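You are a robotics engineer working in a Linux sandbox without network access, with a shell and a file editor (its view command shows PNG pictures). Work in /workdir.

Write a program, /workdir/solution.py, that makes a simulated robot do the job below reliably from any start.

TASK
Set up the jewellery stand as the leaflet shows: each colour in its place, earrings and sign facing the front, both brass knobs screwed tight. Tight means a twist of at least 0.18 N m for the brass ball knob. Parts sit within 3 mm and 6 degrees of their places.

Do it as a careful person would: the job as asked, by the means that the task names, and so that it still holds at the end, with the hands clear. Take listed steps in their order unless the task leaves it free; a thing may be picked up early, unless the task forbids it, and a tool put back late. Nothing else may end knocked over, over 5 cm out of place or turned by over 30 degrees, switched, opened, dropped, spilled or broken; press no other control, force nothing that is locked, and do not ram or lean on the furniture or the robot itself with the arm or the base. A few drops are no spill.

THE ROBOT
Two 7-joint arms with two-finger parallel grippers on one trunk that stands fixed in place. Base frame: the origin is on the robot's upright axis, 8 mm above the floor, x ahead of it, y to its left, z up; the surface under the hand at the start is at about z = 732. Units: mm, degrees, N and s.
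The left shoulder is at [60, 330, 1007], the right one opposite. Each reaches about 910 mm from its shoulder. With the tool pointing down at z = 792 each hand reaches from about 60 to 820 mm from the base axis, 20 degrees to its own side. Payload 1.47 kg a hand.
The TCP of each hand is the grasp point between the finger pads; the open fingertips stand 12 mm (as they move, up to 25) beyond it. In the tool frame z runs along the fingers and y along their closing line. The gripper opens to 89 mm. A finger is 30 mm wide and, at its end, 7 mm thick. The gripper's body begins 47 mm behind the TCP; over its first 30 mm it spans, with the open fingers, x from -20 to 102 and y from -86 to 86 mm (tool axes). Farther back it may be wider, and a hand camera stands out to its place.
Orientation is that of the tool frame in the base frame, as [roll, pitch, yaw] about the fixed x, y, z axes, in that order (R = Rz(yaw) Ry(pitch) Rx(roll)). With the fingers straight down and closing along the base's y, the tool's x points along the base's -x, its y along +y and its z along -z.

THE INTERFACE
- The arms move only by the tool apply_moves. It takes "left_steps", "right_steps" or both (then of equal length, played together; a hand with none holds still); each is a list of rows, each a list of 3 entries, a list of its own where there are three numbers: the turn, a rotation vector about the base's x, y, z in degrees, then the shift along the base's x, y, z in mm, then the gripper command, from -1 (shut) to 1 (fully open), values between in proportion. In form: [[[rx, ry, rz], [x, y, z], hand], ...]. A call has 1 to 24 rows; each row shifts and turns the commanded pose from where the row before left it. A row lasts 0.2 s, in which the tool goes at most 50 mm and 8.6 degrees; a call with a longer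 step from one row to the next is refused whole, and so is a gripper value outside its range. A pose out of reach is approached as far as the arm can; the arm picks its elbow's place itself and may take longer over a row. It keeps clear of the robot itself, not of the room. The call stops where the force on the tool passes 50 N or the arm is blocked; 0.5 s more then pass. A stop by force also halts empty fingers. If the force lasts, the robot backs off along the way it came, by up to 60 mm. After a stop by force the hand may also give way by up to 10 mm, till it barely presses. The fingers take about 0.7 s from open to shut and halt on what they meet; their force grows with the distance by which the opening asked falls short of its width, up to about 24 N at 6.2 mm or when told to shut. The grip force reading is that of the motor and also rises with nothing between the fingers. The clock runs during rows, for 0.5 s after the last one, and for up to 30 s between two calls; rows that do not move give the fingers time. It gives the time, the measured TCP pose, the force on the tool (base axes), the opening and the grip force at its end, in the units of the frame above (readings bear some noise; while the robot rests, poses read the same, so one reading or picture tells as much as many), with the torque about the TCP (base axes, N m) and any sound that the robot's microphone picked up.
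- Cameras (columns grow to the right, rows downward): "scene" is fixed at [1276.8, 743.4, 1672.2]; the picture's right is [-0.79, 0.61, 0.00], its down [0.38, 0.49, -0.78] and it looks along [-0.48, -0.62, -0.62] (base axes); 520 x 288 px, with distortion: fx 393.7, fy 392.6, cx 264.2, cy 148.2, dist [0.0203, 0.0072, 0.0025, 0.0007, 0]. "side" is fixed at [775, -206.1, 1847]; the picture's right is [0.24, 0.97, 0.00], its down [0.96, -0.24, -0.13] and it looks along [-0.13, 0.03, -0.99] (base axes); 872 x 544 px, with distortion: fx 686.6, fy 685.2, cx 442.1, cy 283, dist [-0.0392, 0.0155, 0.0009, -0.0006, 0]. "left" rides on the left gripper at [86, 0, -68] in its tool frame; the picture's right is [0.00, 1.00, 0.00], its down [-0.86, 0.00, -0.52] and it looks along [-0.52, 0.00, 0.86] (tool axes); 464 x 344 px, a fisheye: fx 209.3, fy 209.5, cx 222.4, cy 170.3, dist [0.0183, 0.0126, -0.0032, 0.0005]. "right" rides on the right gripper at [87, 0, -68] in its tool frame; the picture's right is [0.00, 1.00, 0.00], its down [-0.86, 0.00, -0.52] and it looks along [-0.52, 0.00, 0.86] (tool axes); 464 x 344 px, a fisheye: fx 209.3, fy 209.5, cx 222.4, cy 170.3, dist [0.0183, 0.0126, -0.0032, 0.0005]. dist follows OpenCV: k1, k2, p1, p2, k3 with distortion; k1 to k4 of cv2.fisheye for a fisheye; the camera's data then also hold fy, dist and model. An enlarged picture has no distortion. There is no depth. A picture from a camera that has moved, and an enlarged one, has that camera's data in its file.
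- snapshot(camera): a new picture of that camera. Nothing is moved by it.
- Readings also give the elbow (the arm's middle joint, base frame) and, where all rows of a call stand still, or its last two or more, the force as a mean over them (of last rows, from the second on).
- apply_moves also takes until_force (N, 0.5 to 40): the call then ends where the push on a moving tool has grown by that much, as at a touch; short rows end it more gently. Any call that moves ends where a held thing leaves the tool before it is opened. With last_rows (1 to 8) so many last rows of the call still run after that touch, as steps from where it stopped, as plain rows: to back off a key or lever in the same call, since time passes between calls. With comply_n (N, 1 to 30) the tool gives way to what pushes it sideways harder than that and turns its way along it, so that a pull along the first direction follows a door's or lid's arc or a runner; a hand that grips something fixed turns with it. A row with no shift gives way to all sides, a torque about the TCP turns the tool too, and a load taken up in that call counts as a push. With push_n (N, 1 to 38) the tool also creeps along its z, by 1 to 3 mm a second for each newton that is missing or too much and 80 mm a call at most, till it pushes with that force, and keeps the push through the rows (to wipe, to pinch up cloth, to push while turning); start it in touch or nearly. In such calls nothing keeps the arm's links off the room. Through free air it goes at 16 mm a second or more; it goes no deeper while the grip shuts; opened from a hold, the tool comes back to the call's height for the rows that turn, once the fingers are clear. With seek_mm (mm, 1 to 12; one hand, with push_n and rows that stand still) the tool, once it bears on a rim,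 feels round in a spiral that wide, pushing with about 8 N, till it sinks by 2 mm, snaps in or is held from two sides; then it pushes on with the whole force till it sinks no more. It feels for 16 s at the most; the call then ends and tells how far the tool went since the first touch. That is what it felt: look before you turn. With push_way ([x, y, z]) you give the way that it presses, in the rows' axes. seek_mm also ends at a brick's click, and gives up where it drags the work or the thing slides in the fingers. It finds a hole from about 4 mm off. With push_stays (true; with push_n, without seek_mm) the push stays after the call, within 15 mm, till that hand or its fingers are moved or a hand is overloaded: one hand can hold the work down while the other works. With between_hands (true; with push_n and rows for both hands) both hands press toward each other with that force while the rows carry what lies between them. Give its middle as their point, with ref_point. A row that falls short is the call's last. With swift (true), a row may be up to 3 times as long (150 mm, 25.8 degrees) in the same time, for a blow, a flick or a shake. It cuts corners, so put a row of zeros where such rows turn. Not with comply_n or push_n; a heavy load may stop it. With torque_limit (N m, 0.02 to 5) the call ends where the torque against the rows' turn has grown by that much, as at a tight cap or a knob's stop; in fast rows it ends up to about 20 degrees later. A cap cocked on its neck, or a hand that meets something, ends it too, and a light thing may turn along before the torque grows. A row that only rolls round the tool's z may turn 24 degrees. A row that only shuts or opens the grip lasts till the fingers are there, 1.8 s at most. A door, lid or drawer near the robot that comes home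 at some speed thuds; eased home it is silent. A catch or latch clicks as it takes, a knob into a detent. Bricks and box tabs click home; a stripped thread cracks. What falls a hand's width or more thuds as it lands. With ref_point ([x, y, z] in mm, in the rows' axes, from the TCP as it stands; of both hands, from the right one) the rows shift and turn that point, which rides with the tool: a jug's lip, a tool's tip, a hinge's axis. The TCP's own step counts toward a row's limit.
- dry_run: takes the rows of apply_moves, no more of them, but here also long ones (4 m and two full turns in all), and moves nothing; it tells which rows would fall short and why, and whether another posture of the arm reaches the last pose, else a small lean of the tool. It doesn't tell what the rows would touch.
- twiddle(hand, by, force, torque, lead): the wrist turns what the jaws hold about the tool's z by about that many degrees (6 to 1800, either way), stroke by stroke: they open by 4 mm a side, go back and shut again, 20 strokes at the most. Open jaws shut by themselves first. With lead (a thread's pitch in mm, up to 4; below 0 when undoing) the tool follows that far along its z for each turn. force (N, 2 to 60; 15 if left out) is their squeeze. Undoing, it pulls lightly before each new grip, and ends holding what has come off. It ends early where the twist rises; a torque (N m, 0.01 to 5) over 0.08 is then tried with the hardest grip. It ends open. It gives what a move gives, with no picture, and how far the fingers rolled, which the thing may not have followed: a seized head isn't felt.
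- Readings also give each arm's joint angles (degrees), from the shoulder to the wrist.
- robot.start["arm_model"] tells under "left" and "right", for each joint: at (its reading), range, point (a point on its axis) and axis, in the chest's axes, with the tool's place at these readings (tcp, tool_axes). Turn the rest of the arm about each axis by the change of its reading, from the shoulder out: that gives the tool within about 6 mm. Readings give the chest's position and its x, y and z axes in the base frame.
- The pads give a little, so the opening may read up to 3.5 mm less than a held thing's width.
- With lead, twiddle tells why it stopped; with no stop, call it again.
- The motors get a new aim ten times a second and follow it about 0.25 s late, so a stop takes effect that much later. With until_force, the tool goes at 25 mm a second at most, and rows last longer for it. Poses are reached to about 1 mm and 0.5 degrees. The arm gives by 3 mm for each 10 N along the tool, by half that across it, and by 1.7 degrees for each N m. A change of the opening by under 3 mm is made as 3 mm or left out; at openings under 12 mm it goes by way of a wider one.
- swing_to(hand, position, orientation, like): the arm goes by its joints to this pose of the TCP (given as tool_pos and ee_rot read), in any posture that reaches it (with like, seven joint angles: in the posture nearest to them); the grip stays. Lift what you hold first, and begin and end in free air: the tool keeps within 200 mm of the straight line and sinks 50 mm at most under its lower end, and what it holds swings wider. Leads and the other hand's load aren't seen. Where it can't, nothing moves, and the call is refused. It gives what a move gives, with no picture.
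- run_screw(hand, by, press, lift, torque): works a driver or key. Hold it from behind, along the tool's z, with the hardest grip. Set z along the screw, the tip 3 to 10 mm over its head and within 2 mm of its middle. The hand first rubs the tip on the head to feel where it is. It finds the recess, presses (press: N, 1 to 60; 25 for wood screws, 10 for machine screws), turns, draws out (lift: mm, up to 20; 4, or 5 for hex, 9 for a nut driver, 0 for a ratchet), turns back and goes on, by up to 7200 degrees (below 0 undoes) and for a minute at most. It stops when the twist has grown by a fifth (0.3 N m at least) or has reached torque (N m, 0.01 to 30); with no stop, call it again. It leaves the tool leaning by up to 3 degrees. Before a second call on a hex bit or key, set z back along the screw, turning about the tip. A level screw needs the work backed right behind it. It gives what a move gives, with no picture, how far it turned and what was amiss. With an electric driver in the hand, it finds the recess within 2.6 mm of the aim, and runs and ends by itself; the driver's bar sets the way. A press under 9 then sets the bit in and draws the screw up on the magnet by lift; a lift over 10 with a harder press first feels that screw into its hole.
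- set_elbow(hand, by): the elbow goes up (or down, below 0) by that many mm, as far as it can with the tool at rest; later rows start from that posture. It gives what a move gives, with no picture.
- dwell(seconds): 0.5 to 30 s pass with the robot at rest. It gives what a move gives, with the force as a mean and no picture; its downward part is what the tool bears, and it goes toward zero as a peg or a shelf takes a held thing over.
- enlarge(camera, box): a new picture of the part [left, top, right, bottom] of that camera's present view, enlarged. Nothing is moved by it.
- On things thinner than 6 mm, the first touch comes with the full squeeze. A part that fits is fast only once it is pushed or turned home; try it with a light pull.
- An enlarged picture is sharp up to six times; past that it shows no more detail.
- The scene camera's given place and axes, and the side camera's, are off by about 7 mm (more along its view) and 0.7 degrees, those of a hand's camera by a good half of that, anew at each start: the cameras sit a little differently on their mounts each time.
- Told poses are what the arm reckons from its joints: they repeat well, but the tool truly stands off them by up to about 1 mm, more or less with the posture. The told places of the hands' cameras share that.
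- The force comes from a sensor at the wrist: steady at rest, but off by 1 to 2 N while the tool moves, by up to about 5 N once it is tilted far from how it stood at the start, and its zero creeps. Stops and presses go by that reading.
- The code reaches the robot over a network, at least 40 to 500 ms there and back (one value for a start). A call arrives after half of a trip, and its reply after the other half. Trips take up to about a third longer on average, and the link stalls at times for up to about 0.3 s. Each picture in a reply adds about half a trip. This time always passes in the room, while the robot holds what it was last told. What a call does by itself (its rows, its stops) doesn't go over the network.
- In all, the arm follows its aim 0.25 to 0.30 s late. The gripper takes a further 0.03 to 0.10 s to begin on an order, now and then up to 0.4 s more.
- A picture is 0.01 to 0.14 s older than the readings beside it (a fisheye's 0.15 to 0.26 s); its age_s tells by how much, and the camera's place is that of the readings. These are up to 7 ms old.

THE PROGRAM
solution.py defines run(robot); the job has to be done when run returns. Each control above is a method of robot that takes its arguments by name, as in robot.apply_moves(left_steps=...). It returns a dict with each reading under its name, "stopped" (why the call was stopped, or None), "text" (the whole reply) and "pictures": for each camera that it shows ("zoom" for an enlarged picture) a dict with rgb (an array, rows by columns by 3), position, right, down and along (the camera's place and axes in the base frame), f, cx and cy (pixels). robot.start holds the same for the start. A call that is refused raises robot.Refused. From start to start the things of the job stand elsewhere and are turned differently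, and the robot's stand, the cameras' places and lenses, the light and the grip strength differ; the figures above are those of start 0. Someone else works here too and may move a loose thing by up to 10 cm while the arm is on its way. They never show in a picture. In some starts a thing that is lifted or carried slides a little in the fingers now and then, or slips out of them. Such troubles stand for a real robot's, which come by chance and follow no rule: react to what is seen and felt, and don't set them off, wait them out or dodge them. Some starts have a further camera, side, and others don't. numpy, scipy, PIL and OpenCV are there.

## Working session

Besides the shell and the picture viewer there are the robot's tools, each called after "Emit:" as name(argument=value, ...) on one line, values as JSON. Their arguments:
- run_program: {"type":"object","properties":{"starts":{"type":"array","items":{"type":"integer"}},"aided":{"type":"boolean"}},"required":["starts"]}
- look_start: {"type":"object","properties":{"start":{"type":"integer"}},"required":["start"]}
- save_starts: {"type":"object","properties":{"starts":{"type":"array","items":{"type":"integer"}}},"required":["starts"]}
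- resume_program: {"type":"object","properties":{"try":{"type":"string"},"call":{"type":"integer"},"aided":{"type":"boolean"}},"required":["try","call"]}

Start 0 reads:
time: 0.0
left_tool_pos: [462.4, 23.5, 1047.9]
left_ee_rot: [180.0, 0.1, 180.0]
left_force: [0.0, 0.0, 0.0]
left_wrist_torque: [0.0, 0.0, 0.0]
left_grip_width: 88.9
left_grasp_force: 0.1
left_joint angles: [25.4, 5.2, 12.6, 97.5, -1.2, 77.3, -141.8]
left_elbow: [124.8, 286.1, 1294.0]
right_tool_pos: [451.0, -438.2, 1070.9]
right_ee_rot: [-179.9, 0.1, -180.0]
right_force: [0.0, 0.0, 0.0]
right_wrist_torque: [-0.01, 0.0, 0.0]
right_grip_width: 88.9
right_grasp_force: 0.1
right_joint angles: [-68.9, -21.5, 44.3, 114.4, 14.9, 81.5, 151.1]
right_elbow: [68.0, -249.0, 1293.1]
chest position: [0.1, 0.1, 1006.8]
chest axes: [[1.0, 0.0003, 0.0], [-0.0003, 1.0, 0.0], [0.0, 0.0, 1.0]]
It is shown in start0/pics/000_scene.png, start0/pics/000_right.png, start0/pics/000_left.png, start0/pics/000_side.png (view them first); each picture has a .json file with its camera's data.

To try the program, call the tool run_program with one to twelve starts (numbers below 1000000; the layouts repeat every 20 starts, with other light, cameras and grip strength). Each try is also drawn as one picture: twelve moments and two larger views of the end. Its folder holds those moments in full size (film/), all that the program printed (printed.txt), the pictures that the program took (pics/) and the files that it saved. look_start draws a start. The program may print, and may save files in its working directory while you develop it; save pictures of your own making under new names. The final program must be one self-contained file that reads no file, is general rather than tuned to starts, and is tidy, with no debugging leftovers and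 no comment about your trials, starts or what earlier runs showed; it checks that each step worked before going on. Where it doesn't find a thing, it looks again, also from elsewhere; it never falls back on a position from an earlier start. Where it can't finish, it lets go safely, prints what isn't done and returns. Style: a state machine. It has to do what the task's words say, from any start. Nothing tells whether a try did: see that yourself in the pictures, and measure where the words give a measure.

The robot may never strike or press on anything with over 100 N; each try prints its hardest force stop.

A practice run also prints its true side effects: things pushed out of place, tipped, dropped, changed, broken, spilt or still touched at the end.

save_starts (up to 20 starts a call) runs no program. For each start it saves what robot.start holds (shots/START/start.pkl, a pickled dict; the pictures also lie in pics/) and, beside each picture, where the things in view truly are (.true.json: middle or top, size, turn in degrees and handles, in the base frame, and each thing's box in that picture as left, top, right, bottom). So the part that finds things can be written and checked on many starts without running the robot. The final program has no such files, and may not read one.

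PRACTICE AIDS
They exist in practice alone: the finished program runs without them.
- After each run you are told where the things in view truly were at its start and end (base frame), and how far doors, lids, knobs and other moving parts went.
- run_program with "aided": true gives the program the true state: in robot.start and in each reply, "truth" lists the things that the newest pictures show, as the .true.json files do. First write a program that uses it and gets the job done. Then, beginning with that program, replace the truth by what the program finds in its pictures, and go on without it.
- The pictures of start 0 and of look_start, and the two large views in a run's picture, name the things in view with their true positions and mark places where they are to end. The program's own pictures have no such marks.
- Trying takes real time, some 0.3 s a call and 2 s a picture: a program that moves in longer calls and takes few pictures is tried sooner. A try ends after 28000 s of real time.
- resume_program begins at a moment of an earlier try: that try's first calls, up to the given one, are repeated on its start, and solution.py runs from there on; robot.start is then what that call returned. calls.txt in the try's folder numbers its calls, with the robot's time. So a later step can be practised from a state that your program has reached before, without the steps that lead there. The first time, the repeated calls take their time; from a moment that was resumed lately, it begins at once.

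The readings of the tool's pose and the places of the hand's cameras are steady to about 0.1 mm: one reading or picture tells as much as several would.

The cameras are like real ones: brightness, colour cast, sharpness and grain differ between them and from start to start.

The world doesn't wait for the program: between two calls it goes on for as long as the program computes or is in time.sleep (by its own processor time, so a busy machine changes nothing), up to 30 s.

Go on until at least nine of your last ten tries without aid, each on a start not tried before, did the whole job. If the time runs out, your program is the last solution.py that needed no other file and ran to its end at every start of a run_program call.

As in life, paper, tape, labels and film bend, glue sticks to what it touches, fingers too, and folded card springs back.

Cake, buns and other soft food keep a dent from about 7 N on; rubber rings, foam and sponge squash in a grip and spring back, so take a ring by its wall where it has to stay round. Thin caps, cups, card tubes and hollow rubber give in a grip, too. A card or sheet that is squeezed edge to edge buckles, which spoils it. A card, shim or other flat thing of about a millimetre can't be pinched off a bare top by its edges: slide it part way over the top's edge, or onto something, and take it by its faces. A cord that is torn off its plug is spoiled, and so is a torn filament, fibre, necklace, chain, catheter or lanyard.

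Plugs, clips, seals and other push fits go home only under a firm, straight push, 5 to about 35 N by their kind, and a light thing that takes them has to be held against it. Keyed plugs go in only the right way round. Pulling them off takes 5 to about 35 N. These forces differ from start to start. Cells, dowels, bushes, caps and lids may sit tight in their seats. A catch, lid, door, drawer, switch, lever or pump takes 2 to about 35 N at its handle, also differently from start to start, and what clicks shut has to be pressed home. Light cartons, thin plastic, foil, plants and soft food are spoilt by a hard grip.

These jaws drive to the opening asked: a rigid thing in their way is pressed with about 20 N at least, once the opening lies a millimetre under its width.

```bash
cd /workdir; ls -laR . | head -50; cat start0/pics/*.json; nproc; python3 -V
```

```text
.:
total 16
drwxr-xr-x  4 agent agent 4096 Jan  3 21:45 .
drwxr-xr-x 22 root  root  4096 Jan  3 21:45 ..
drwxr-xr-x  2 agent agent 4096 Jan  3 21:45 pics
drwxr-xr-x  3 agent agent 4096 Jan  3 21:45 start0

./pics:
total 8
drwxr-xr-x 2 agent agent 4096 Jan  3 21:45 .
drwxr-xr-x 4 agent agent 4096 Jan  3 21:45 ..

./start0:
total 12
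drwxr-xr-x 3 agent agent 4096 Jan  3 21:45 .
drwxr-xr-x 4 agent agent 4096 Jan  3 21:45 ..
drwxr-xr-x 2 agent agent 4096 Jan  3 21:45 pics

./start0/pics:
total 1344
drwxr-xr-x 2 agent agent   4096 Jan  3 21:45 .
drwxr-xr-x 3 agent agent   4096 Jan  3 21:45 ..
-rw-r--r-- 1 agent agent    267 Jan  1  1970 000_left.json
-rw-r--r-- 1 agent agent 251138 Jan  1  1970 000_left.png
-rw-r--r-- 1 agent agent    268 Jan  1  1970 000_right.json
-rw-r--r-- 1 agent agent 255825 Jan  1  1970 000_right.png
-rw-r--r-- 1 agent agent    273 Jan  1  1970 000_scene.json
-rw-r--r-- 1 agent agent 267037 Jan  1  1970 000_scene.png
-rw-r--r-- 1 agent agent    275 Jan  1  1970 000_side.json
-rw-r--r-- 1 agent agent 566931 Jan  1  1970 000_side.png
{"position": [376.2, 24.7, 1115.9], "right": [0.0001, 1.0, -0.0012], "down": [0.8552, 0.0006, 0.5182], "along": [0.5182, -0.001, -0.8552], "f": 209.3, "cx": 222.4, "cy": 170.3, "fy": 209.5, "dist": [0.0183, 0.0126, -0.0032, 0.0005], "model": "fisheye", "age_s": 0.22}{"position": [364.3, -437.7, 1137.7], "right": [-0.0, 1.0, -0.004], "down": [0.8551, 0.0021, 0.5185], "along": [0.5185, -0.0033, -0.8551], "f": 209.3, "cx": 222.4, "cy": 170.3, "fy": 209.5, "dist": [0.0183, 0.0126, -0.0032, 0.0005], "model": "fisheye", "age_s": 0.201}{"position": [1276.8, 743.4, 1672.2], "right": [-0.7911, 0.6117, 0.0], "down": [0.3822, 0.4943, -0.7808], "along": [-0.4776, -0.6177, -0.6248], "f": 393.7, "cx": 264.2, "cy": 148.2, "fy": 392.6, "dist": [0.0203, 0.0072, 0.0025, 0.0007, 0], "model": "radial", "age_s": 0.06}{"position": [775.0, -206.1, 1847.0], "right": [0.2373, 0.9714, 0.0], "down": [0.9629, -0.2352, -0.1325], "along": [-0.1287, 0.0314, -0.9912], "f": 686.6, "cx": 442.1, "cy": 283.0, "fy": 685.2, "dist": [-0.0392, 0.0155, 0.0009, -0.0006, 0], "model": "radial",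 "age_s": 0.081}2
Python 3.13.15
```

View /workdir/start0/pics/000_scene.png

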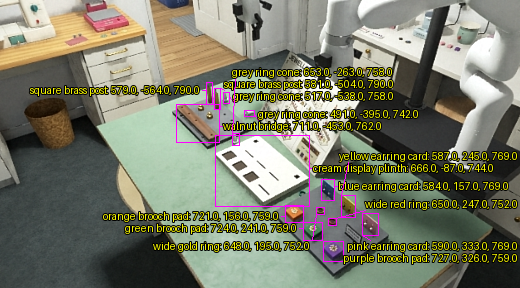

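View /workdir/start0/pics/000_side.png

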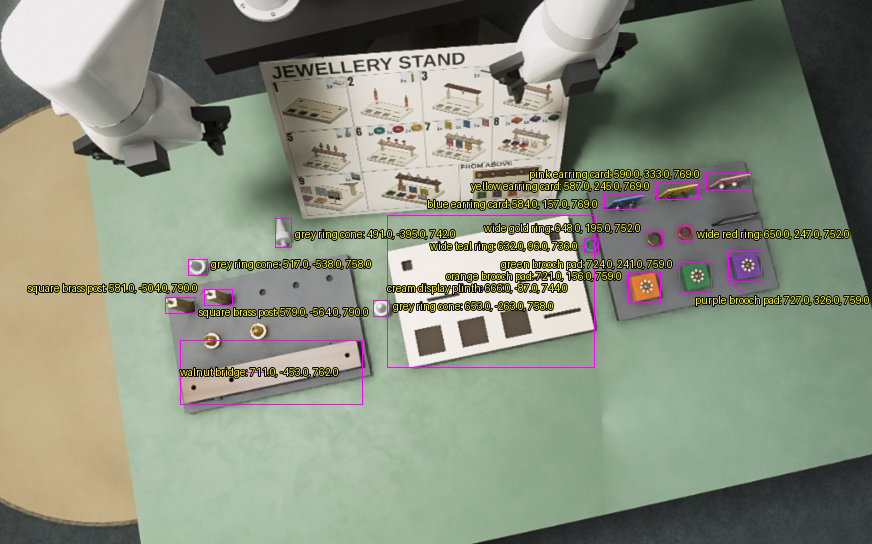

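View /workdir/start0/pics/000_left.png

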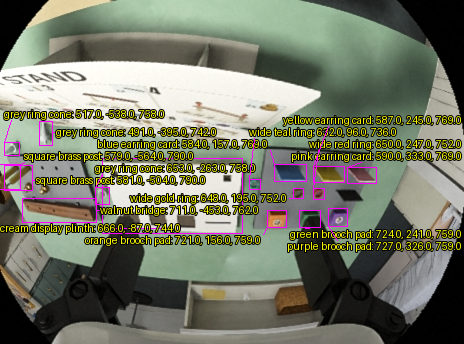

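View /workdir/start0/pics/000_right.png

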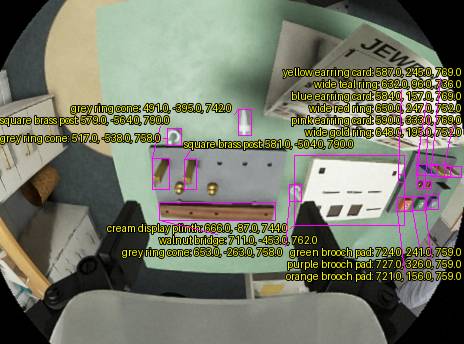

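Emit:
save_starts(starts=[0,1,2,3,4,5,6,7,8,9,10,11,12,13,14,15,16,17,18,19])

```text
shots/0: start.pkl, pics/000_scene.true.json, pics/000_right.true.json, pics/000_left.true.json, pics/000_side.true.json
shots/1: start.pkl, pics/000_scene.true.json, pics/000_right.true.json, pics/000_left.true.json, pics/000_side.true.json
shots/2: start.pkl, pics/000_scene.true.json, pics/000_right.true.json, pics/000_left.true.json, pics/000_side.true.json
shots/3: start.pkl, pics/000_scene.true.json, pics/000_right.true.json, pics/000_left.true.json, pics/000_side.true.json
shots/4: start.pkl, pics/000_scene.true.json, pics/000_right.true.json, pics/000_left.true.json, pics/000_side.true.json
shots/5: start.pkl, pics/000_scene.true.json, pics/000_right.true.json, pics/000_left.true.json, pics/000_side.true.json
shots/6: start.pkl, pics/000_scene.true.json, pics/000_right.true.json, pics/000_left.true.json, pics/000_side.true.json
shots/7: start.pkl, pics/000_scene.true.json, pics/000_right.true.json, pics/000_left.true.json, pics/000_side.true.json
shots/8: start.pkl, pics/000_scene.true.json, pics/000_right.true.json, pics/000_left.true.json, pics/000_side.true.json
shots/9: start.pkl, pics/000_scene.true.json, pics/000_right.true.json, pics/000_left.true.json, pics/000_side.true.json
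shots/10: start.pkl, pics/000_scene.true.json, pics/000_right.true.json, pics/000_left.true.json, pics/000_side.true.json
shots/11: start.pkl, pics/000_scene.true.json, pics/000_right.true.json, pics/000_left.true.json, pics/000_side.true.json
shots/12: start.pkl, pics/000_scene.true.json, pics/000_right.true.json, pics/000_left.true.json, pics/000_side.true.json
shots/13: start.pkl, pics/000_scene.true.json, pics/000_right.true.json, pics/000_left.true.json, pics/000_side.true.json
shots/14: start.pkl, pics/000_scene.true.json, pics/000_right.true.json, pics/000_left.true.json, pics/000_side.true.json
shots/15: start.pkl, pics/000_scene.true.json, pics/000_right.true.json, pics/000_left.true.json, pics/000_side.true.json
shots/16: start.pkl, pics/000_scene.true.json, pics/000_right.true.json, pics/000_left.true.json, pics/000_side.true.json
shots/17: start.pkl, pics/000_scene.true.json, pics/000_right.true.json, pics/000_left.true.json, pics/000_side.true.json
shots/18: start.pkl, pics/000_scene.true.json, pics/000_right.true.json, pics/000_left.true.json, pics/000_side.true.json
shots/19: start.pkl, pics/000_scene.true.json, pics/000_right.true.json, pics/000_left.true.json, pics/000_side.true.json
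```

Emit:
look_start(start=1)

```text
time: 0.0
left_tool_pos: [429.0, 173.8, 1051.0]
left_ee_rot: [180.0, 0.0, -179.9]
left_force: [0.0, 0.0, 0.0]
left_wrist_torque: [0.0, -0.01, 0.0]
left_grip_width: 88.8
left_grasp_force: 0.1
left_joint angles: [73.3, -21.7, -42.3, 118.4, -14.7, 78.4, -143.8]
left_elbow: [72.9, 409.1, 1294.1]
right_tool_pos: [323.9, -631.3, 1016.3]
right_ee_rot: [-180.0, 0.0, -180.0]
right_force: [0.0, 0.1, -0.1]
right_wrist_torque: [-0.01, 0.0, 0.0]
right_grip_width: 88.8
right_grasp_force: 0.0
right_joint angles: [-34.7, -15.2, -12.7, 124.2, -3.5, 70.8, 134.3]
right_elbow: [31.0, -323.9, 1303.0]
chest position: [0.1, -0.1, 1007.0]
chest axes: [[1.0, 0.0004, 0.0], [-0.0004, 1.0, 0.0], [0.0, 0.0, 1.0]]
pictures: runs/002_start1/pics/000_scene.png, runs/002_start1/pics/000_right.png, runs/002_start1/pics/000_left.png, runs/002_start1/pics/000_side.png
```

```bash
cd /workdir; ls shots/0 shots/0/pics; cat shots/0/pics/000_side.true.json; echo; python3 -c "
import pickle
d=pickle.load(open('shots/0/start.pkl','rb'))
for k,v in d.items():
    if k=='pictures':
        for c,p in v.items(): print(c,{a:(b if a!='rgb' else b.shape) for a,b in p.items()})
    else: print(k,v)
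"; pip list 2>/dev/null; free -g
```

```text
shots/0:
pics
start.pkl

shots/0/pics:
000_left.json
000_left.png
000_left.true.json
000_right.json
000_right.png
000_right.true.json
000_scene.json
000_scene.png
000_scene.true.json
000_side.json
000_side.png
000_side.true.json
{"time_s": 0.0, "things": [{"name": "cream display plinth", "centre": [666.0, -87.0, 744.0], "size": [300.0, 190.0, 24.0], "yaw": 88.0, "tilt": 0, "foot_top_z": [732.0, 756.0], "box": [387, 215, 594, 367]}, {"name": "square brass post", "centre": [579.0, -564.0, 790.0], "size": [14.0, 14.0, 107.0], "yaw": 88.0, "tilt": 0, "foot_top_z": [737.0, 844.0], "box": [165, 297, 195, 313]}, {"name": "square brass post", "centre": [581.0, -504.0, 790.0], "size": [14.0, 14.0, 107.0], "yaw": 88.0, "tilt": 0, "foot_top_z": [737.0, 844.0], "box": [204, 289, 232, 305]}, {"name": "walnut bridge", "centre": [711.0, -453.0, 762.0], "size": [280.0, 42.0, 12.0], "yaw": 88.0, "tilt": 0, "foot_top_z": [756.0, 768.0], "box": [180, 340, 362, 404]}, {"name": "grey ring cone", "centre": [517.0, -538.0, 758.0], "size": [25.0, 25.0, 53.0], "yaw": -50.0, "tilt": 0, "foot_top_z": [732.0, 785.0], "box": [188, 259, 207, 275]}, {"name": "wide gold ring", "centre": [648.0, 195.0, 752.0], "size": [23.0, 22.0, 8.0], "yaw": 88.0, "tilt": 0, "foot_top_z": [748.0, 756.0], "box": [647, 231, 662, 247]}, {"name": "pink earring card", "centre": [590.0, 333.0, 769.0], "size": [50.0, 9.0, 64.0], "yaw": 88.0, "tilt": 1, "foot_top_z": [736.0, 801.0], "box": [706, 173, 751, 190]}, {"name": "green brooch pad", "centre": [724.0, 241.0, 759.0], "size": [40.0, 40.0, 23.0], "yaw": 88.0, "tilt": 0, "foot_top_z": [748.0, 771.0], "box": [679, 262, 711, 292]}, {"name": "grey ring cone", "centre": [653.0, -263.0, 758.0], "size": [25.0, 25.0, 53.0], "yaw": -92.0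, "tilt": 0, "foot_top_z": [732.0, 785.0], "box": [373, 300, 389, 316]}, {"name": "wide red ring", "centre": [650.0, 247.0, 752.0], "size": [23.0, 22.0, 8.0], "yaw": 88.0, "tilt": 0, "foot_top_z": [748.0, 756.0], "box": [677, 226, 693, 240]}, {"name": "blue earring card", "centre": [584.0, 157.0, 769.0], "size": [50.0, 9.0, 64.0], "yaw": 88.0, "tilt": 1, "foot_top_z": [736.0, 801.0], "box": [604, 194, 645, 209]}, {"name": "purple brooch pad", "centre": [727.0, 326.0, 759.0], "size": [40.0, 40.0, 23.0], "yaw": 88.0, "tilt": 0, "foot_top_z": [748.0, 771.0], "box": [728, 251, 761, 281]}, {"name": "grey ring cone", "centre": [491.0, -395.0, 742.0], "size": [25.0, 25.0, 53.0], "yaw": 37.0, "tilt": 106, "foot_top_z": [720.0, 763.0], "box": [275, 218, 291, 247]}, {"name": "wide teal ring", "centre": [632.0, 96.0, 736.0], "size": [23.0, 22.0, 8.0], "yaw": 16.0, "tilt": 0, "foot_top_z": [732.0, 740.0], "box": [584, 238, 598, 252]}, {"name": "yellow earring card", "centre": [587.0, 245.0, 769.0], "size": [50.0, 9.0, 64.0], "yaw": 88.0, "tilt": 1, "foot_top_z": [736.0, 801.0], "box": [656, 183, 698, 199]}, {"name": "orange brooch pad", "centre": [721.0, 156.0, 759.0], "size": [40.0, 40.0, 23.0], "yaw": 88.0, "tilt": 0, "foot_top_z": [748.0, 771.0], "box": [628, 272, 660, 302]}]}
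stopped None
text time: 0.0
left_tool_pos: [462.4, 23.5, 1047.9]
left_ee_rot: [180.0, 0.1, 180.0]
left_force: [0.0, 0.0, 0.0]
left_wrist_torque: [0.0, 0.0, 0.0]
left_grip_width: 88.9
left_grasp_force: 0.1
left_joint angles: [25.4, 5.2, 12.6, 97.5, -1.2, 77.3, -141.8]
left_elbow: [124.8, 286.1, 1294.0]
right_tool_pos: [451.0, -438.2, 1070.9]
right_ee_rot: [-179.9, 0.1, -180.0]
right_force: [0.0, 0.0, 0.0]
right_wrist_torque: [-0.01, 0.0, 0.0]
right_grip_width: 88.9
right_grasp_force: 0.1
right_joint angles: [-68.9, -21.5, 44.3, 114.4, 14.9, 81.5, 151.1]
right_elbow: [68.0, -249.0, 1293.1]
chest position: [0.1, 0.1, 1006.8]
chest axes: [[1.0, 0.0003, 0.0], [-0.0003, 1.0, 0.0], [0.0, 0.0, 1.0]]
time 0.0
left_tool_pos [462.4, 23.5, 1047.9]
left_ee_rot [180.0, 0.1, 180.0]
left_force [0.0, 0.0, 0.0]
left_wrist_torque [0.0, 0.0, 0.0]
left_grip_width 88.9
left_grasp_force 0.1
left_joint angles [25.4, 5.2, 12.6, 97.5, -1.2, 77.3, -141.8]
left_elbow [124.8, 286.1, 1294.0]
right_tool_pos [451.0, -438.2, 1070.9]
right_ee_rot [-179.9, 0.1, -180.0]
right_force [0.0, 0.0, 0.0]
right_wrist_torque [-0.01, 0.0, 0.0]
right_grip_width 88.9
right_grasp_force 0.1
right_joint angles [-68.9, -21.5, 44.3, 114.4, 14.9, 81.5, 151.1]
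right_elbow [68.0, -249.0, 1293.1]
chest position [0.1, 0.1, 1006.8]
chest axes [[1.0, 0.0003, 0.0], [-0.0003, 1.0, 0.0], [0.0, 0.0, 1.0]]
scene {'position': array([1276.8,  743.4, 1672.2]), 'right': array([-0.7911,  0.6117,  0.    ]), 'down': array([ 0.3822,  0.4943, -0.7808]), 'along': array([-0.4776, -0.6177, -0.6248]), 'f': 393.7, 'cx': 264.2, 'cy': 148.2, 'fy': 392.6, 'dist': array([0.0203, 0.0072, 0.0025, 0.0007, 0.    ]), 'model': 'radial', 'age_s': 0.06, 'rgb': (288, 520, 3)}
right {'position': array([ 364.3, -437.7, 1137.7]), 'right': array([-0.   ,  1.   , -0.004]), 'down': array([0.8551, 0.0021, 0.5185]), 'along': array([ 0.5185, -0.0033, -0.8551]), 'f': 209.3, 'cx': 222.4, 'cy': 170.3, 'fy': 209.5, 'dist': array([ 0.0183,  0.0126, -0.0032,  0.0005]), 'model': 'fisheye', 'age_s': 0.201, 'rgb': (344, 464, 3)}
left {'position': array([ 376.2,   24.7, 1115.9]), 'right': array([ 1.0e-04,  1.0e+00, -1.2e-03]), 'down': array([8.552e-01, 6.000e-04, 5.182e-01]), 'along': array([ 0.5182, -0.001 , -0.8552]), 'f': 209.3, 'cx': 222.4, 'cy': 170.3, 'fy': 209.5, 'dist': array([ 0.0183,  0.0126, -0.0032,  0.0005]), 'model': 'fisheye', 'age_s': 0.22, 'rgb': (344, 464, 3)}
side {'position': array([ 775. , -206.1, 1847. ]), 'right': array([0.2373, 0.9714, 0.    ]), 'down': array([ 0.9629, -0.2352, -0.1325]), 'along': array([-0.1287,  0.0314, -0.9912]), 'f': 686.6, 'cx': 442.1, 'cy': 283.0, 'fy': 685.2, 'dist': array([-0.0392,  0.0155,  0.0009, -0.0006,  0.    ]), 'model': 'radial', 'age_s': 0.081, 'rgb': (544, 872, 3)}
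arm_model {'left': {'at': [25.43, 5.22, 12.55, 97.52, -1.2, 77.31, -141.82], 'range': [[-175.0, 175.0], [-116.0, 118.0], [-175.0, 175.0], [-3.0, 181.0], [-175.0, 175.0], [-95.0, 178.0], [-175.0, 175.0]], 'point': [[60.0, 330.0, 0.0], [60.0, 330.0, 0.0], [84.1, 318.6, 291.8], [125.3, 286.3, 287.1], [402.3, 70.5, 287.9], [402.3, 70.5, 287.9], [462.1, 23.5, 191.0]], 'axis': [[0.0, 0.0, -1.0], [0.4294, 0.9031, 0.0], [-0.0822, 0.0391, -0.9959], [0.6146, 0.7886, -0.0198], [-0.767, 0.6033, 0.2184], [0.6183, 0.7859, 0.0006], [-0.0013, 0.0003, 1.0]], 'slides': [False, False, False, False, False, False, False], 'tcp': [462.3, 23.4, 41.2], 'tool_axes': [[-1.0, 0.0003, -0.0013], [0.0003, 1.0, -0.0003], [0.0013, -0.0003, -1.0]]}, 'right': {'at': [-68.88, -21.49, 44.25, 114.44, 14.89, 81.47, 151.12], 'range': [[-175.0, 175.0], [-116.0, 118.0], [-175.0, 175.0], [-3.0, 181.0], [-175.0, 175.0], [-95.0, 178.0], [-175.0, 175.0]], 'point': [[60.0, -330.0, 0.0], [60.0, -330.0, 0.0], [21.3, -229.9, 272.6], [68.1, -249.3, 286.4], [383.9, -400.9, 310.5], [383.9, -400.9, 310.5], [450.6, -437.9, 213.7]], 'axis': [[0.0, 0.0, 1.0], [0.9328, 0.3603, 0.0], [-0.132, 0.3418, 0.9305], [0.4342, 0.8638, -0.2557], [0.8659, -0.4785, -0.146], [0.4835, 0.8754, -0.0016], [0.0014, -0.0026, -1.0]], 'slides': [False, False, False, False, False, False, False], 'tcp': [450.8, -438.3, 63.9], 'tool_axes': [[-1.0, 0.0006, -0.0014], [0.0006, 1.0, -0.0026], [0.0014, -0.0026, -1.0]]}}
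               total        used        free      shared  buff/cache   available
Mem:               3           0           3           0           0           3
Swap:              0           0           0
```

View /workdir/runs/002_start1/pics/000_side.png

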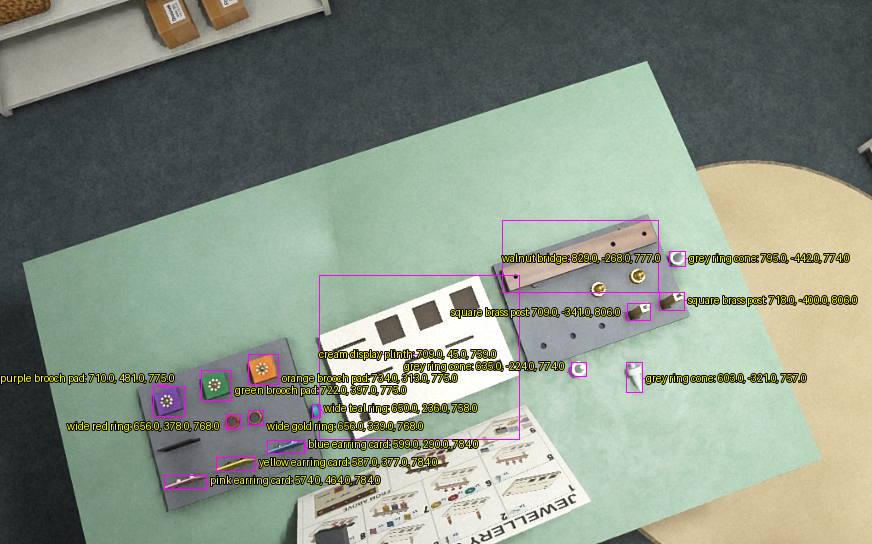

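```bash
cd /workdir; mkdir -p v; cat > tools.py <<'E'
import numpy as np, cv2, json, glob, pickle
def montage(ims, cols, out, sz=None):
    ims=[cv2.imread(i) if isinstance(i,str) else i for i in ims]
    if sz: ims=[cv2.resize(i,sz,interpolation=cv2.INTER_AREA if i.shape[1]>sz[0] else cv2.INTER_CUBIC) for i in ims]
    h=max(i.shape[0] for i in ims); w=max(i.shape[1] for i in ims)
    rows=(len(ims)+cols-1)//cols
    M=np.zeros((rows*h,cols*w,3),np.uint8)
    for k,i in enumerate(ims):
        if i.ndim==2: i=np.dstack([i]*3)
        M[k//cols*h:k//cols*h+i.shape[0],k%cols*w:k%cols*w+i.shape[1]]=i
    cv2.imwrite(out,M)
def truth(s):
    T={}
    for f in sorted(glob.glob(f'shots/{s}/pics/*.true.json')):
        for t in json.load(open(f))['things']:
            T[(t['name'],tuple(t['centre']))]=t
    return [T[k] for k in sorted(T)]
E
python3 -c "
from tools import *
montage([f'shots/{s}/pics/000_scene.png' for s in range(12)],3,'v/a.png')
montage([f'shots/{s}/pics/000_side.png' for s in range(2,6)],2,'v/b.png')
"
```

```text
(no output)
```

View /workdir/v/a.png

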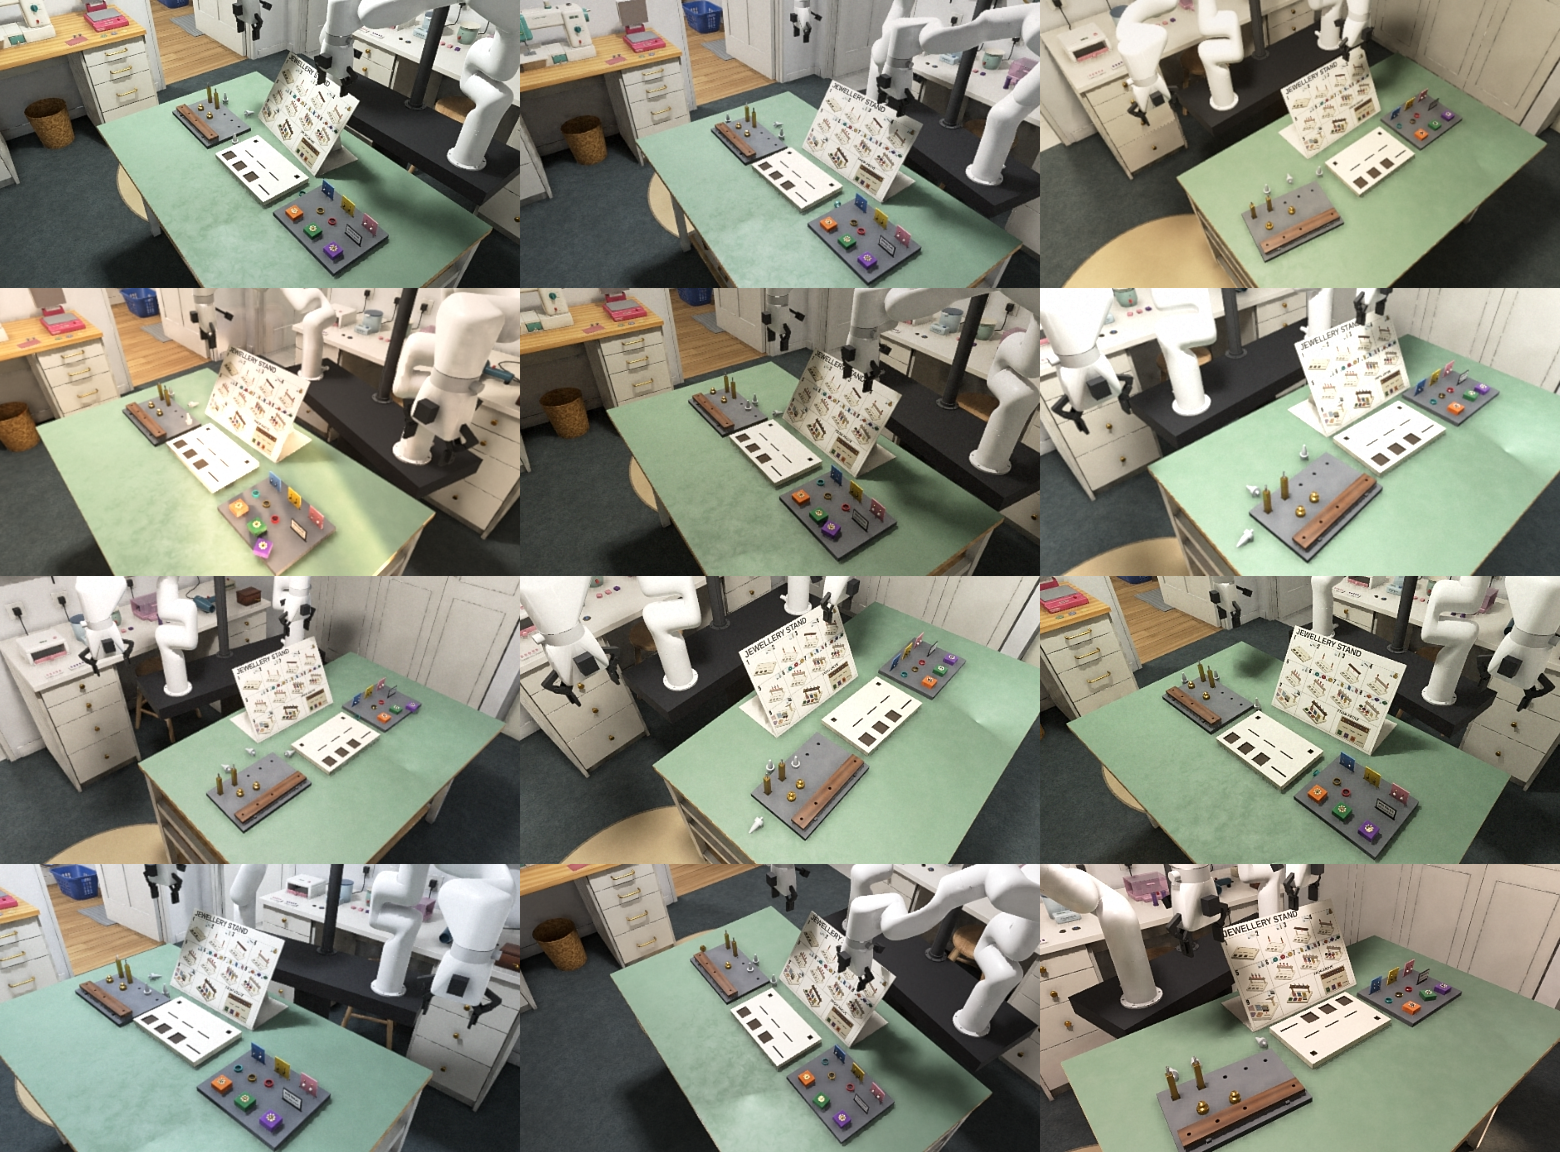

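View /workdir/v/b.png

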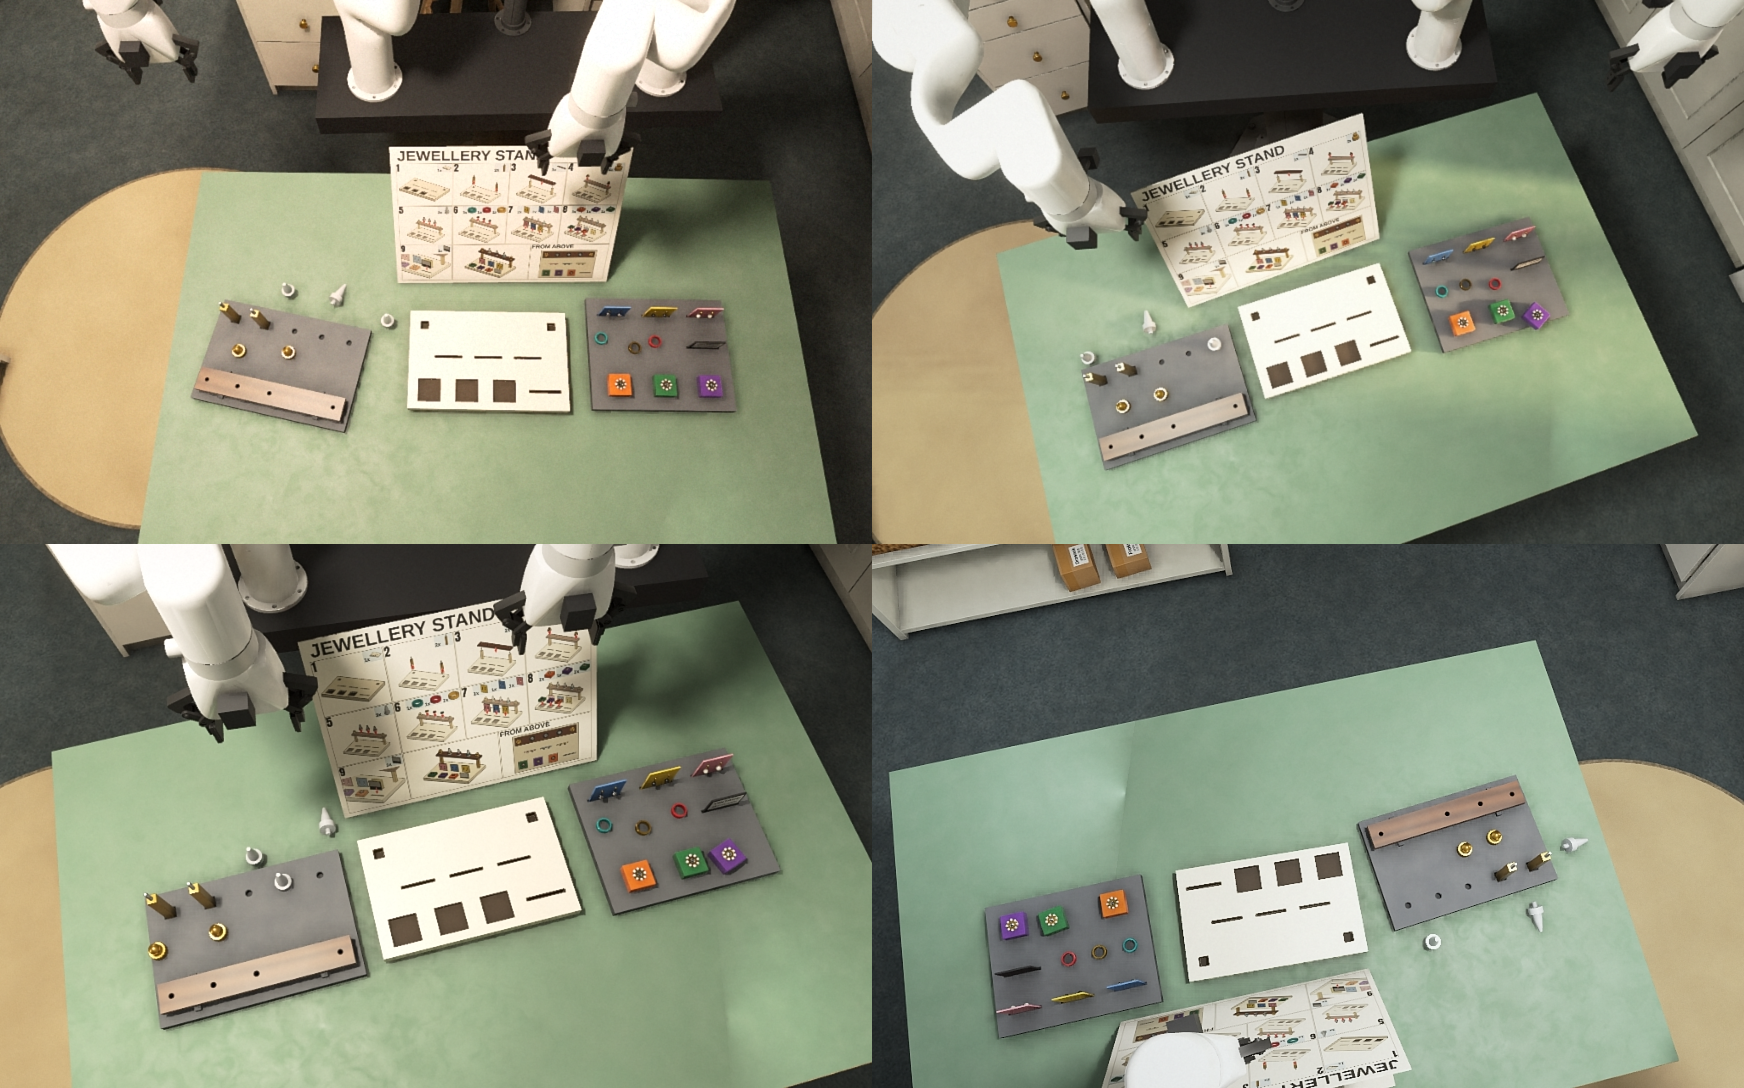

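```bash
cd /workdir; cat > solution.py <<'E'
import numpy as np, cv2, json, pickle
def run(robot):
    print(robot.start.keys()); print(json.dumps(robot.start.get('truth'),indent=0)[:200])
    print([a for a in dir(robot) if not a.startswith('_')])
    def z(cam,box,name):
        r=robot.enlarge(camera=cam,box=box)
        p=r['pictures']['zoom']
        print(name,r['text'],{a:(b if a!='rgb' else b.shape) for a,b in p.items()})
        return r
    r=robot.apply_moves(left_steps=[[[0,0,0],[0,40,0],1]]*8)
    print(r['text']); print(r.keys(), r['pictures'].keys())
    z('side',[385,140,640,290],'leaf')
    z('side',[385,140,515,215],'leaf')
    z('side',[505,140,635,215],'leaf')
    z('side',[385,200,515,290],'leaf')
    z('side',[495,200,625,290],'leaf')
    z('side',[400,300,580,420],'pl')
    z('side',[180,270,400,440],'tr')
    z('side',[575,290,745,420],'tr2')
    r=robot.snapshot(camera='side')
    print(json.dumps(r.get('truth')))
E
```

```text
(no output)
```

Emit:
run_program(starts=[2], aided=true)

```text
start 2: the program ran to its end; ended at 4 s after 10 calls; force stops 0; side effects: none; picture: runs/003_start2/film.png
truly, at the start (base frame, mm): cream display plinth middle [734.0, -105.0, 754.0], turned 88.0 degrees; square brass post middle [639.0, -594.0, 800.0], turned 76.0 degrees; square brass post middle [653.0, -535.0, 800.0], turned 76.0 degrees; walnut bridge middle [791.0, -512.0, 772.0], turned 76.0 degrees; grey ring cone middle [591.0, -394.0, 752.0], turned -139.0 degrees; wide gold ring middle [719.0, 178.0, 762.0], turned 88.0 degrees; pink earring card middle [662.0, 317.0, 779.0], turned 88.0 degrees; green brooch pad middle [795.0, 223.0, 769.0], turned 88.0 degrees; grey ring cone middle [583.0, -494.0, 768.0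], turned 179.0 degrees; wide red ring middle [707.0, 219.0, 762.0], turned 91.0 degrees; blue earring card middle [654.0, 141.0, 779.0], turned 88.0 degrees; purple brooch pad middle [798.0, 308.0, 769.0], turned 88.0 degrees; grey ring cone middle [651.0, -296.0, 768.0], turned 12.0 degrees; wide teal ring middle [698.0, 115.0, 762.0], turned 131.0 degrees; yellow earring card middle [658.0, 229.0, 779.0], turned 88.0 degrees; orange brooch pad middle [791.0, 138.0, 769.0], turned 88.0 degrees
truly, at the end (base frame, mm): cream display plinth middle [734.0, -105.0, 754.0], turned 88.0 degrees; square brass post middle [639.0, -594.0, 800.0], turned 76.0 degrees; square brass post middle [653.0, -535.0, 800.0], turned 76.0 degrees; walnut bridge middle [791.0, -512.0, 772.0], turned 76.0 degrees; grey ring cone middle [591.0, -394.0, 752.0], turned -139.0 degrees; wide gold ring middle [719.0, 178.0, 762.0], turned 88.0 degrees; pink earring card middle [662.0, 317.0, 779.0], turned 88.0 degrees; green brooch pad middle [795.0, 223.0, 769.0], turned 88.0 degrees; grey ring cone middle [583.0, -494.0, 768.0], turned 179.0 degrees; wide red ring middle [707.0, 219.0, 762.0], turned 91.0 degrees; blue earring card middle [654.0, 141.0, 779.0], turned 88.0 degrees; purple brooch pad middle [798.0, 308.0, 769.0], turned 88.0 degrees; grey ring cone middle [651.0, -296.0, 768.0], turned 12.0 degrees; wide teal ring middle [698.0, 115.0, 762.0], turned 131.0 degrees; yellow earring card middle [658.0, 229.0, 779.0], turned 88.0 degrees; orange brooch pad middle [791.0, 138.0, 769.0], turned 88.0 degrees
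), 'down': array([ 0.935 , -0.0254, -0.3537]), 'along': array([-0.3536,  0.0096, -0.9353]), 'f': 2617.7, 'cx': -474.3, 'cy': -29.0, 'age_s': 0.112, 'rgb': (545, 872, 3)}
[{"name": "cream display plinth", "centre": [734.0, -105.0, 754.0], "size": [300.0, 190.0, 24.0], "yaw": 88.0, "tilt": 0, "foot_top_z": [742.0, 766.0]}, {"name": "square brass post", "centre": [639.0, -594.0, 800.0], "size": [14.0, 14.0, 107.0], "yaw": 76.0, "tilt": 0, "foot_top_z": [747.0, 854.0]}, {"name": "square brass post", "centre": [653.0, -535.0, 800.0], "size": [14.0, 14.0, 107.0], "yaw": 76.0, "tilt": 0, "foot_top_z": [747.0, 854.0]}, {"name": "walnut bridge", "centre": [791.0, -512.0, 772.0], "size": [280.0, 42.0, 12.0], "yaw": 76.0, "tilt": 0, "foot_top_z": [766.0, 778.0]}, {"name": "grey ring cone", "centre": [591.0, -394.0, 752.0], "size": [25.0, 25.0, 53.0], "yaw": -139.0, "tilt": 106, "foot_top_z": [728.0, 776.0]}, {"name": "wide gold ring", "centre": [719.0, 178.0, 762.0], "size": [23.0, 22.0, 8.0], "yaw": 88.0, "tilt": 0, "foot_top_z": [758.0, 766.0]}, {"name": "pink earring card", "centre": [662.0, 317.0, 779.0], "size": [50.0, 9.0, 64.0], "yaw": 88.0, "tilt": 1, "foot_top_z": [747.0, 811.0]}, {"name": "green brooch pad", "centre": [795.0, 223.0, 769.0], "size": [40.0, 40.0, 23.0], "yaw": 88.0, "tilt": 0, "foot_top_z": [758.0, 781.0]}, {"name": "grey ring cone", "centre": [583.0, -494.0, 768.0], "size": [25.0, 25.0, 53.0], "yaw": 179.0, "tilt": 0, "foot_top_z": [742.0, 795.0]}, {"name": "wide red ring", "centre": [707.0, 219.0, 762.0], "size": [23.0, 22.0, 8.0], "yaw": 91.0, "tilt": 0, "foot_top_z": [758.0, 766.0]}, {"name": "blue earring card", "centre": [654.0, 141.0, 779.0], "size": [50.0, 9.0, 64.0], "yaw": 88.0, "tilt": 1, "foot_top_z": [747.0, 811.0]}, {"name": "purple brooch pad",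 "centre": [798.0, 308.0, 769.0], "size": [40.0, 40.0, 23.0], "yaw": 88.0, "tilt": 0, "foot_top_z": [758.0, 781.0]}, {"name": "grey ring cone", "centre": [651.0, -296.0, 768.0], "size": [25.0, 25.0, 53.0], "yaw": 12.0, "tilt": 0, "foot_top_z": [742.0, 795.0]}, {"name": "wide teal ring", "centre": [698.0, 115.0, 762.0], "size": [23.0, 22.0, 8.0], "yaw": 131.0, "tilt": 0, "foot_top_z": [758.0, 766.0]}, {"name": "yellow earring card", "centre": [658.0, 229.0, 779.0], "size": [50.0, 9.0, 64.0], "yaw": 88.0, "tilt": 1, "foot_top_z": [747.0, 811.0]}, {"name": "orange brooch pad", "centre": [791.0, 138.0, 769.0], "size": [40.0, 40.0, 23.0], "yaw": 88.0, "tilt": 0, "foot_top_z": [758.0, 781.0]}]
```

```bash
cd /workdir; ls -R runs/003_start2; head -c 4500 runs/003_start2/printed.txt; cat runs/003_start2/calls.txt
```

```text
runs/003_start2:
calls.txt
film
film.png
pics
printed.txt
solution.py

runs/003_start2/film:
00_0s.png
01_0s.png
02_0s.png
03_0s.png
04_0s.png
05_0s.png
06_4s.png
07_4s.png
08_4s.png
09_4s.png
10_4s.png
11_4s.png

runs/003_start2/pics:
000_left.json
000_left.png
000_right.json
000_right.png
000_scene.json
000_scene.png
000_side.json
000_side.png
002_zoom.json
002_zoom.png
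003_zoom.json
003_zoom.png
004_zoom.json
004_zoom.png
005_zoom.json
005_zoom.png
006_zoom.json
006_zoom.png
007_zoom.json
007_zoom.png
008_zoom.json
008_zoom.png
009_zoom.json
009_zoom.png
010_side.json
010_side.png
dict_keys(['stopped', 'text', 'time', 'left_tool_pos', 'left_ee_rot', 'left_force', 'left_wrist_torque', 'left_grip_width', 'left_grasp_force', 'left_joint angles', 'left_elbow', 'right_tool_pos', 'right_ee_rot', 'right_force', 'right_wrist_torque', 'right_grip_width', 'right_grasp_force', 'right_joint angles', 'right_elbow', 'chest position', 'chest axes', 'truth', 'pictures', 'arm_model'])
[
{
"name": "cream display plinth",
"centre": [
734.0,
-105.0,
754.0
],
"size": [
300.0,
190.0,
24.0
],
"yaw": 88.0,
"tilt": 0,
"foot_top_z": [
742.0,
766.0
]
},
{
"name": "square brass post",
"centre
['Refused', 'start']
time: 2.5
left_tool_pos: [491.9, 345.0, 1065.5]
left_ee_rot: [-179.9, -0.1, 179.8]
left_force: [-0.1, -0.1, 0.0]
left_wrist_torque: [0.02, -0.01, -0.01]
left_grip_width: 88.8
left_grasp_force: 0.1
left_joint angles: [42.7, -12.3, -40.1, 110.5, -7.9, 79.2, -175.4]
left_elbow: [66.0, 370.9, 1302.1]
right_tool_pos: [270.7, -670.2, 1037.9]
right_ee_rot: [180.0, 0.0, -180.0]
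right_force: [0.1, -0.6, -0.2]
right_wrist_torque: [0.09, 0.02, 0.01]
right_grip_width: 88.8
right_grasp_force: 0.1
right_joint angles: [-35.3, -16.3, -20.1, 121.0, -5.8, 74.5, 126.9]
right_elbow: [21.0, -323.9, 1302.0]
left joints allow a turn about the tool's z of: [0.0, -350.0]
chest position: [-0.1, 0.0, 1006.8]
chest axes: [[1.0, 0.0001, 0.0], [-0.0001, 1.0, 0.0], [0.0, 0.0, 1.0]]
dict_keys(['stopped', 'text', 'time', 'left_tool_pos', 'left_ee_rot', 'left_force', 'left_wrist_torque', 'left_grip_width', 'left_grasp_force', 'left_joint angles', 'left_elbow', 'right_tool_pos', 'right_ee_rot', 'right_force', 'right_wrist_torque', 'right_grip_width', 'right_grasp_force', 'right_joint angles', 'right_elbow', "left joints allow a turn about the tool's z of", 'chest position', 'chest axes', 'truth', 'pictures']) dict_keys([])
leaf 3.40 times; it has an f, cx and cy of its own {'position': array([1017.8, -197.5, 1929.3]), 'right': array([0.0271, 0.9996, 0.    ]), 'down': array([ 0.935 , -0.0254, -0.3537]), 'along': array([-0.3536,  0.0096, -0.9353]), 'f': 2147.5, 'cx': 194.5, 'cy': 505.9, 'age_s': 0.112, 'rgb': (545, 872, 3)}
leaf 6.69 times; it has an f, cx and cy of its own {'position': array([1017.8, -197.5, 1929.3]), 'right': array([0.0271, 0.9996, 0.    ]), 'down': array([ 0.935 , -0.0254, -0.3537]), 'along': array([-0.3536,  0.0096, -0.9353]), 'f': 4224.2, 'cx': 382.7, 'cy': 981.2, 'age_s': 0.102, 'rgb': (545, 872, 3)}
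leaf 6.65 times; it has an f, cx and cy of its own {'position': array([1017.8, -197.5, 1929.3]), 'right': array([0.0271, 0.9996, 0.    ]), 'down': array([ 0.935 , -0.0254, -0.3537]), 'along': array([-0.3536,  0.0096, -0.9353]), 'f': 4199.2, 'cx': -418.9, 'cy': 978.7, 'age_s': 0.115, 'rgb': (545, 872, 3)}
leaf 6.03 times; it has an f, cx and cy of its own {'position': array([1017.8, -197.5, 1929.3]), 'right': array([0.0271, 0.9996, 0.    ]), 'down': array([ 0.935 , -0.0254, -0.3537]), 'along': array([-0.3536,  0.0096, -0.9353]), 'f': 3809.3, 'cx': 387.9, 'cy': 502.3, 'age_s': 0.105, 'rgb': (545, 872, 3)}
leaf 6.02 times; it has an f, cx and cy of its own {'position': array([1017.8, -197.5, 1929.3]), 'right': array([0.0271, 0.9996, 0.    ]), 'down': array([ 0.935 , -0.0254, -0.3537]), 'along': array([-0.3536,  0.0096, -0.9353]), 'f': 3802.0, 'cx': -276.4, 'cy': 502.9, 'age_s': 0.129, 'rgb': (545, 872, 3)}
pl 4.52 times; it has an f, cx and cy of its own {'position': array([1017.8, -197.5, 1929.3]), 'right': array([0.0271, 0.9996, 0.    ]), 'down': array([ 0.935 , -0.0254, -0.3537]), 'along': array([-0.3536,  0.0096, -0.9353]), 'f': 2852.9, 'cx': 218.6, 'cy': -77.0, 'age_s': 0.132, 'rgb': (545, 872, 3)}
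tr 3.18 times; it has an f, cx and cy of its own {'position': array([1017.8, -197.5, 1929.3]), 'right': array([0.0271, 0.9996, 0.    ]), 'down': array([ 0.935 , -0.0254, -0.3537]), 'along': array([-0.3536,  0.0096, -0.9353]), 'f': 2006.9, 'cx': 922.1, 'cy': 41.7, 'age_s': 0.122, 'rgb': (545, 872, 3)}
tr2 4.14 times; it has an f, cx and cy of its own {'position': array([1017.8, -197.5, 1929.3]), 'right': array([0.0271, 0.9996, 0.    ]), 'down': array([ 0.935 , -0.0254, -0.3537]), 'along': array([-0.3536,  0.0096, -0.9353]), 'f': 2617.7, 'cx': -474.3, 'cy': -29.0, 'age_s': 0.112, 'rgb': (545, 872, 3)}
[{"name": "cream display plinth", "centre": [734.0, -105.0, 754.0], "size": [300.0, 190.0, 24.0], "yaw": 88.0, "tilt": 0, "foot_top_z": [742.0, 766.0]}, {"name": "square brass post", "centre": [639.0, -594.0, 800.0], "size": [14.0, 14.0, 1 2.5 s apply_moves
2 2.6 s enlarge
3 2.8 s enlarge
4 3.0 s enlarge
5 3.2 s enlarge
6 3.4 s enlarge
7 3.5 s enlarge
8 3.7 s enlarge
9 3.9 s enlarge
10 4.1 s snapshot
```

```bash
cd /workdir; python3 -c "
from tools import *
montage([f'runs/003_start2/pics/00{s}_zoom.png' for s in range(3,7)],2,'v/a.png')
montage([f'runs/003_start2/pics/00{s}_zoom.png' for s in (2,7,8,9)],2,'v/b.png')
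"
```

```text
(no output)
```

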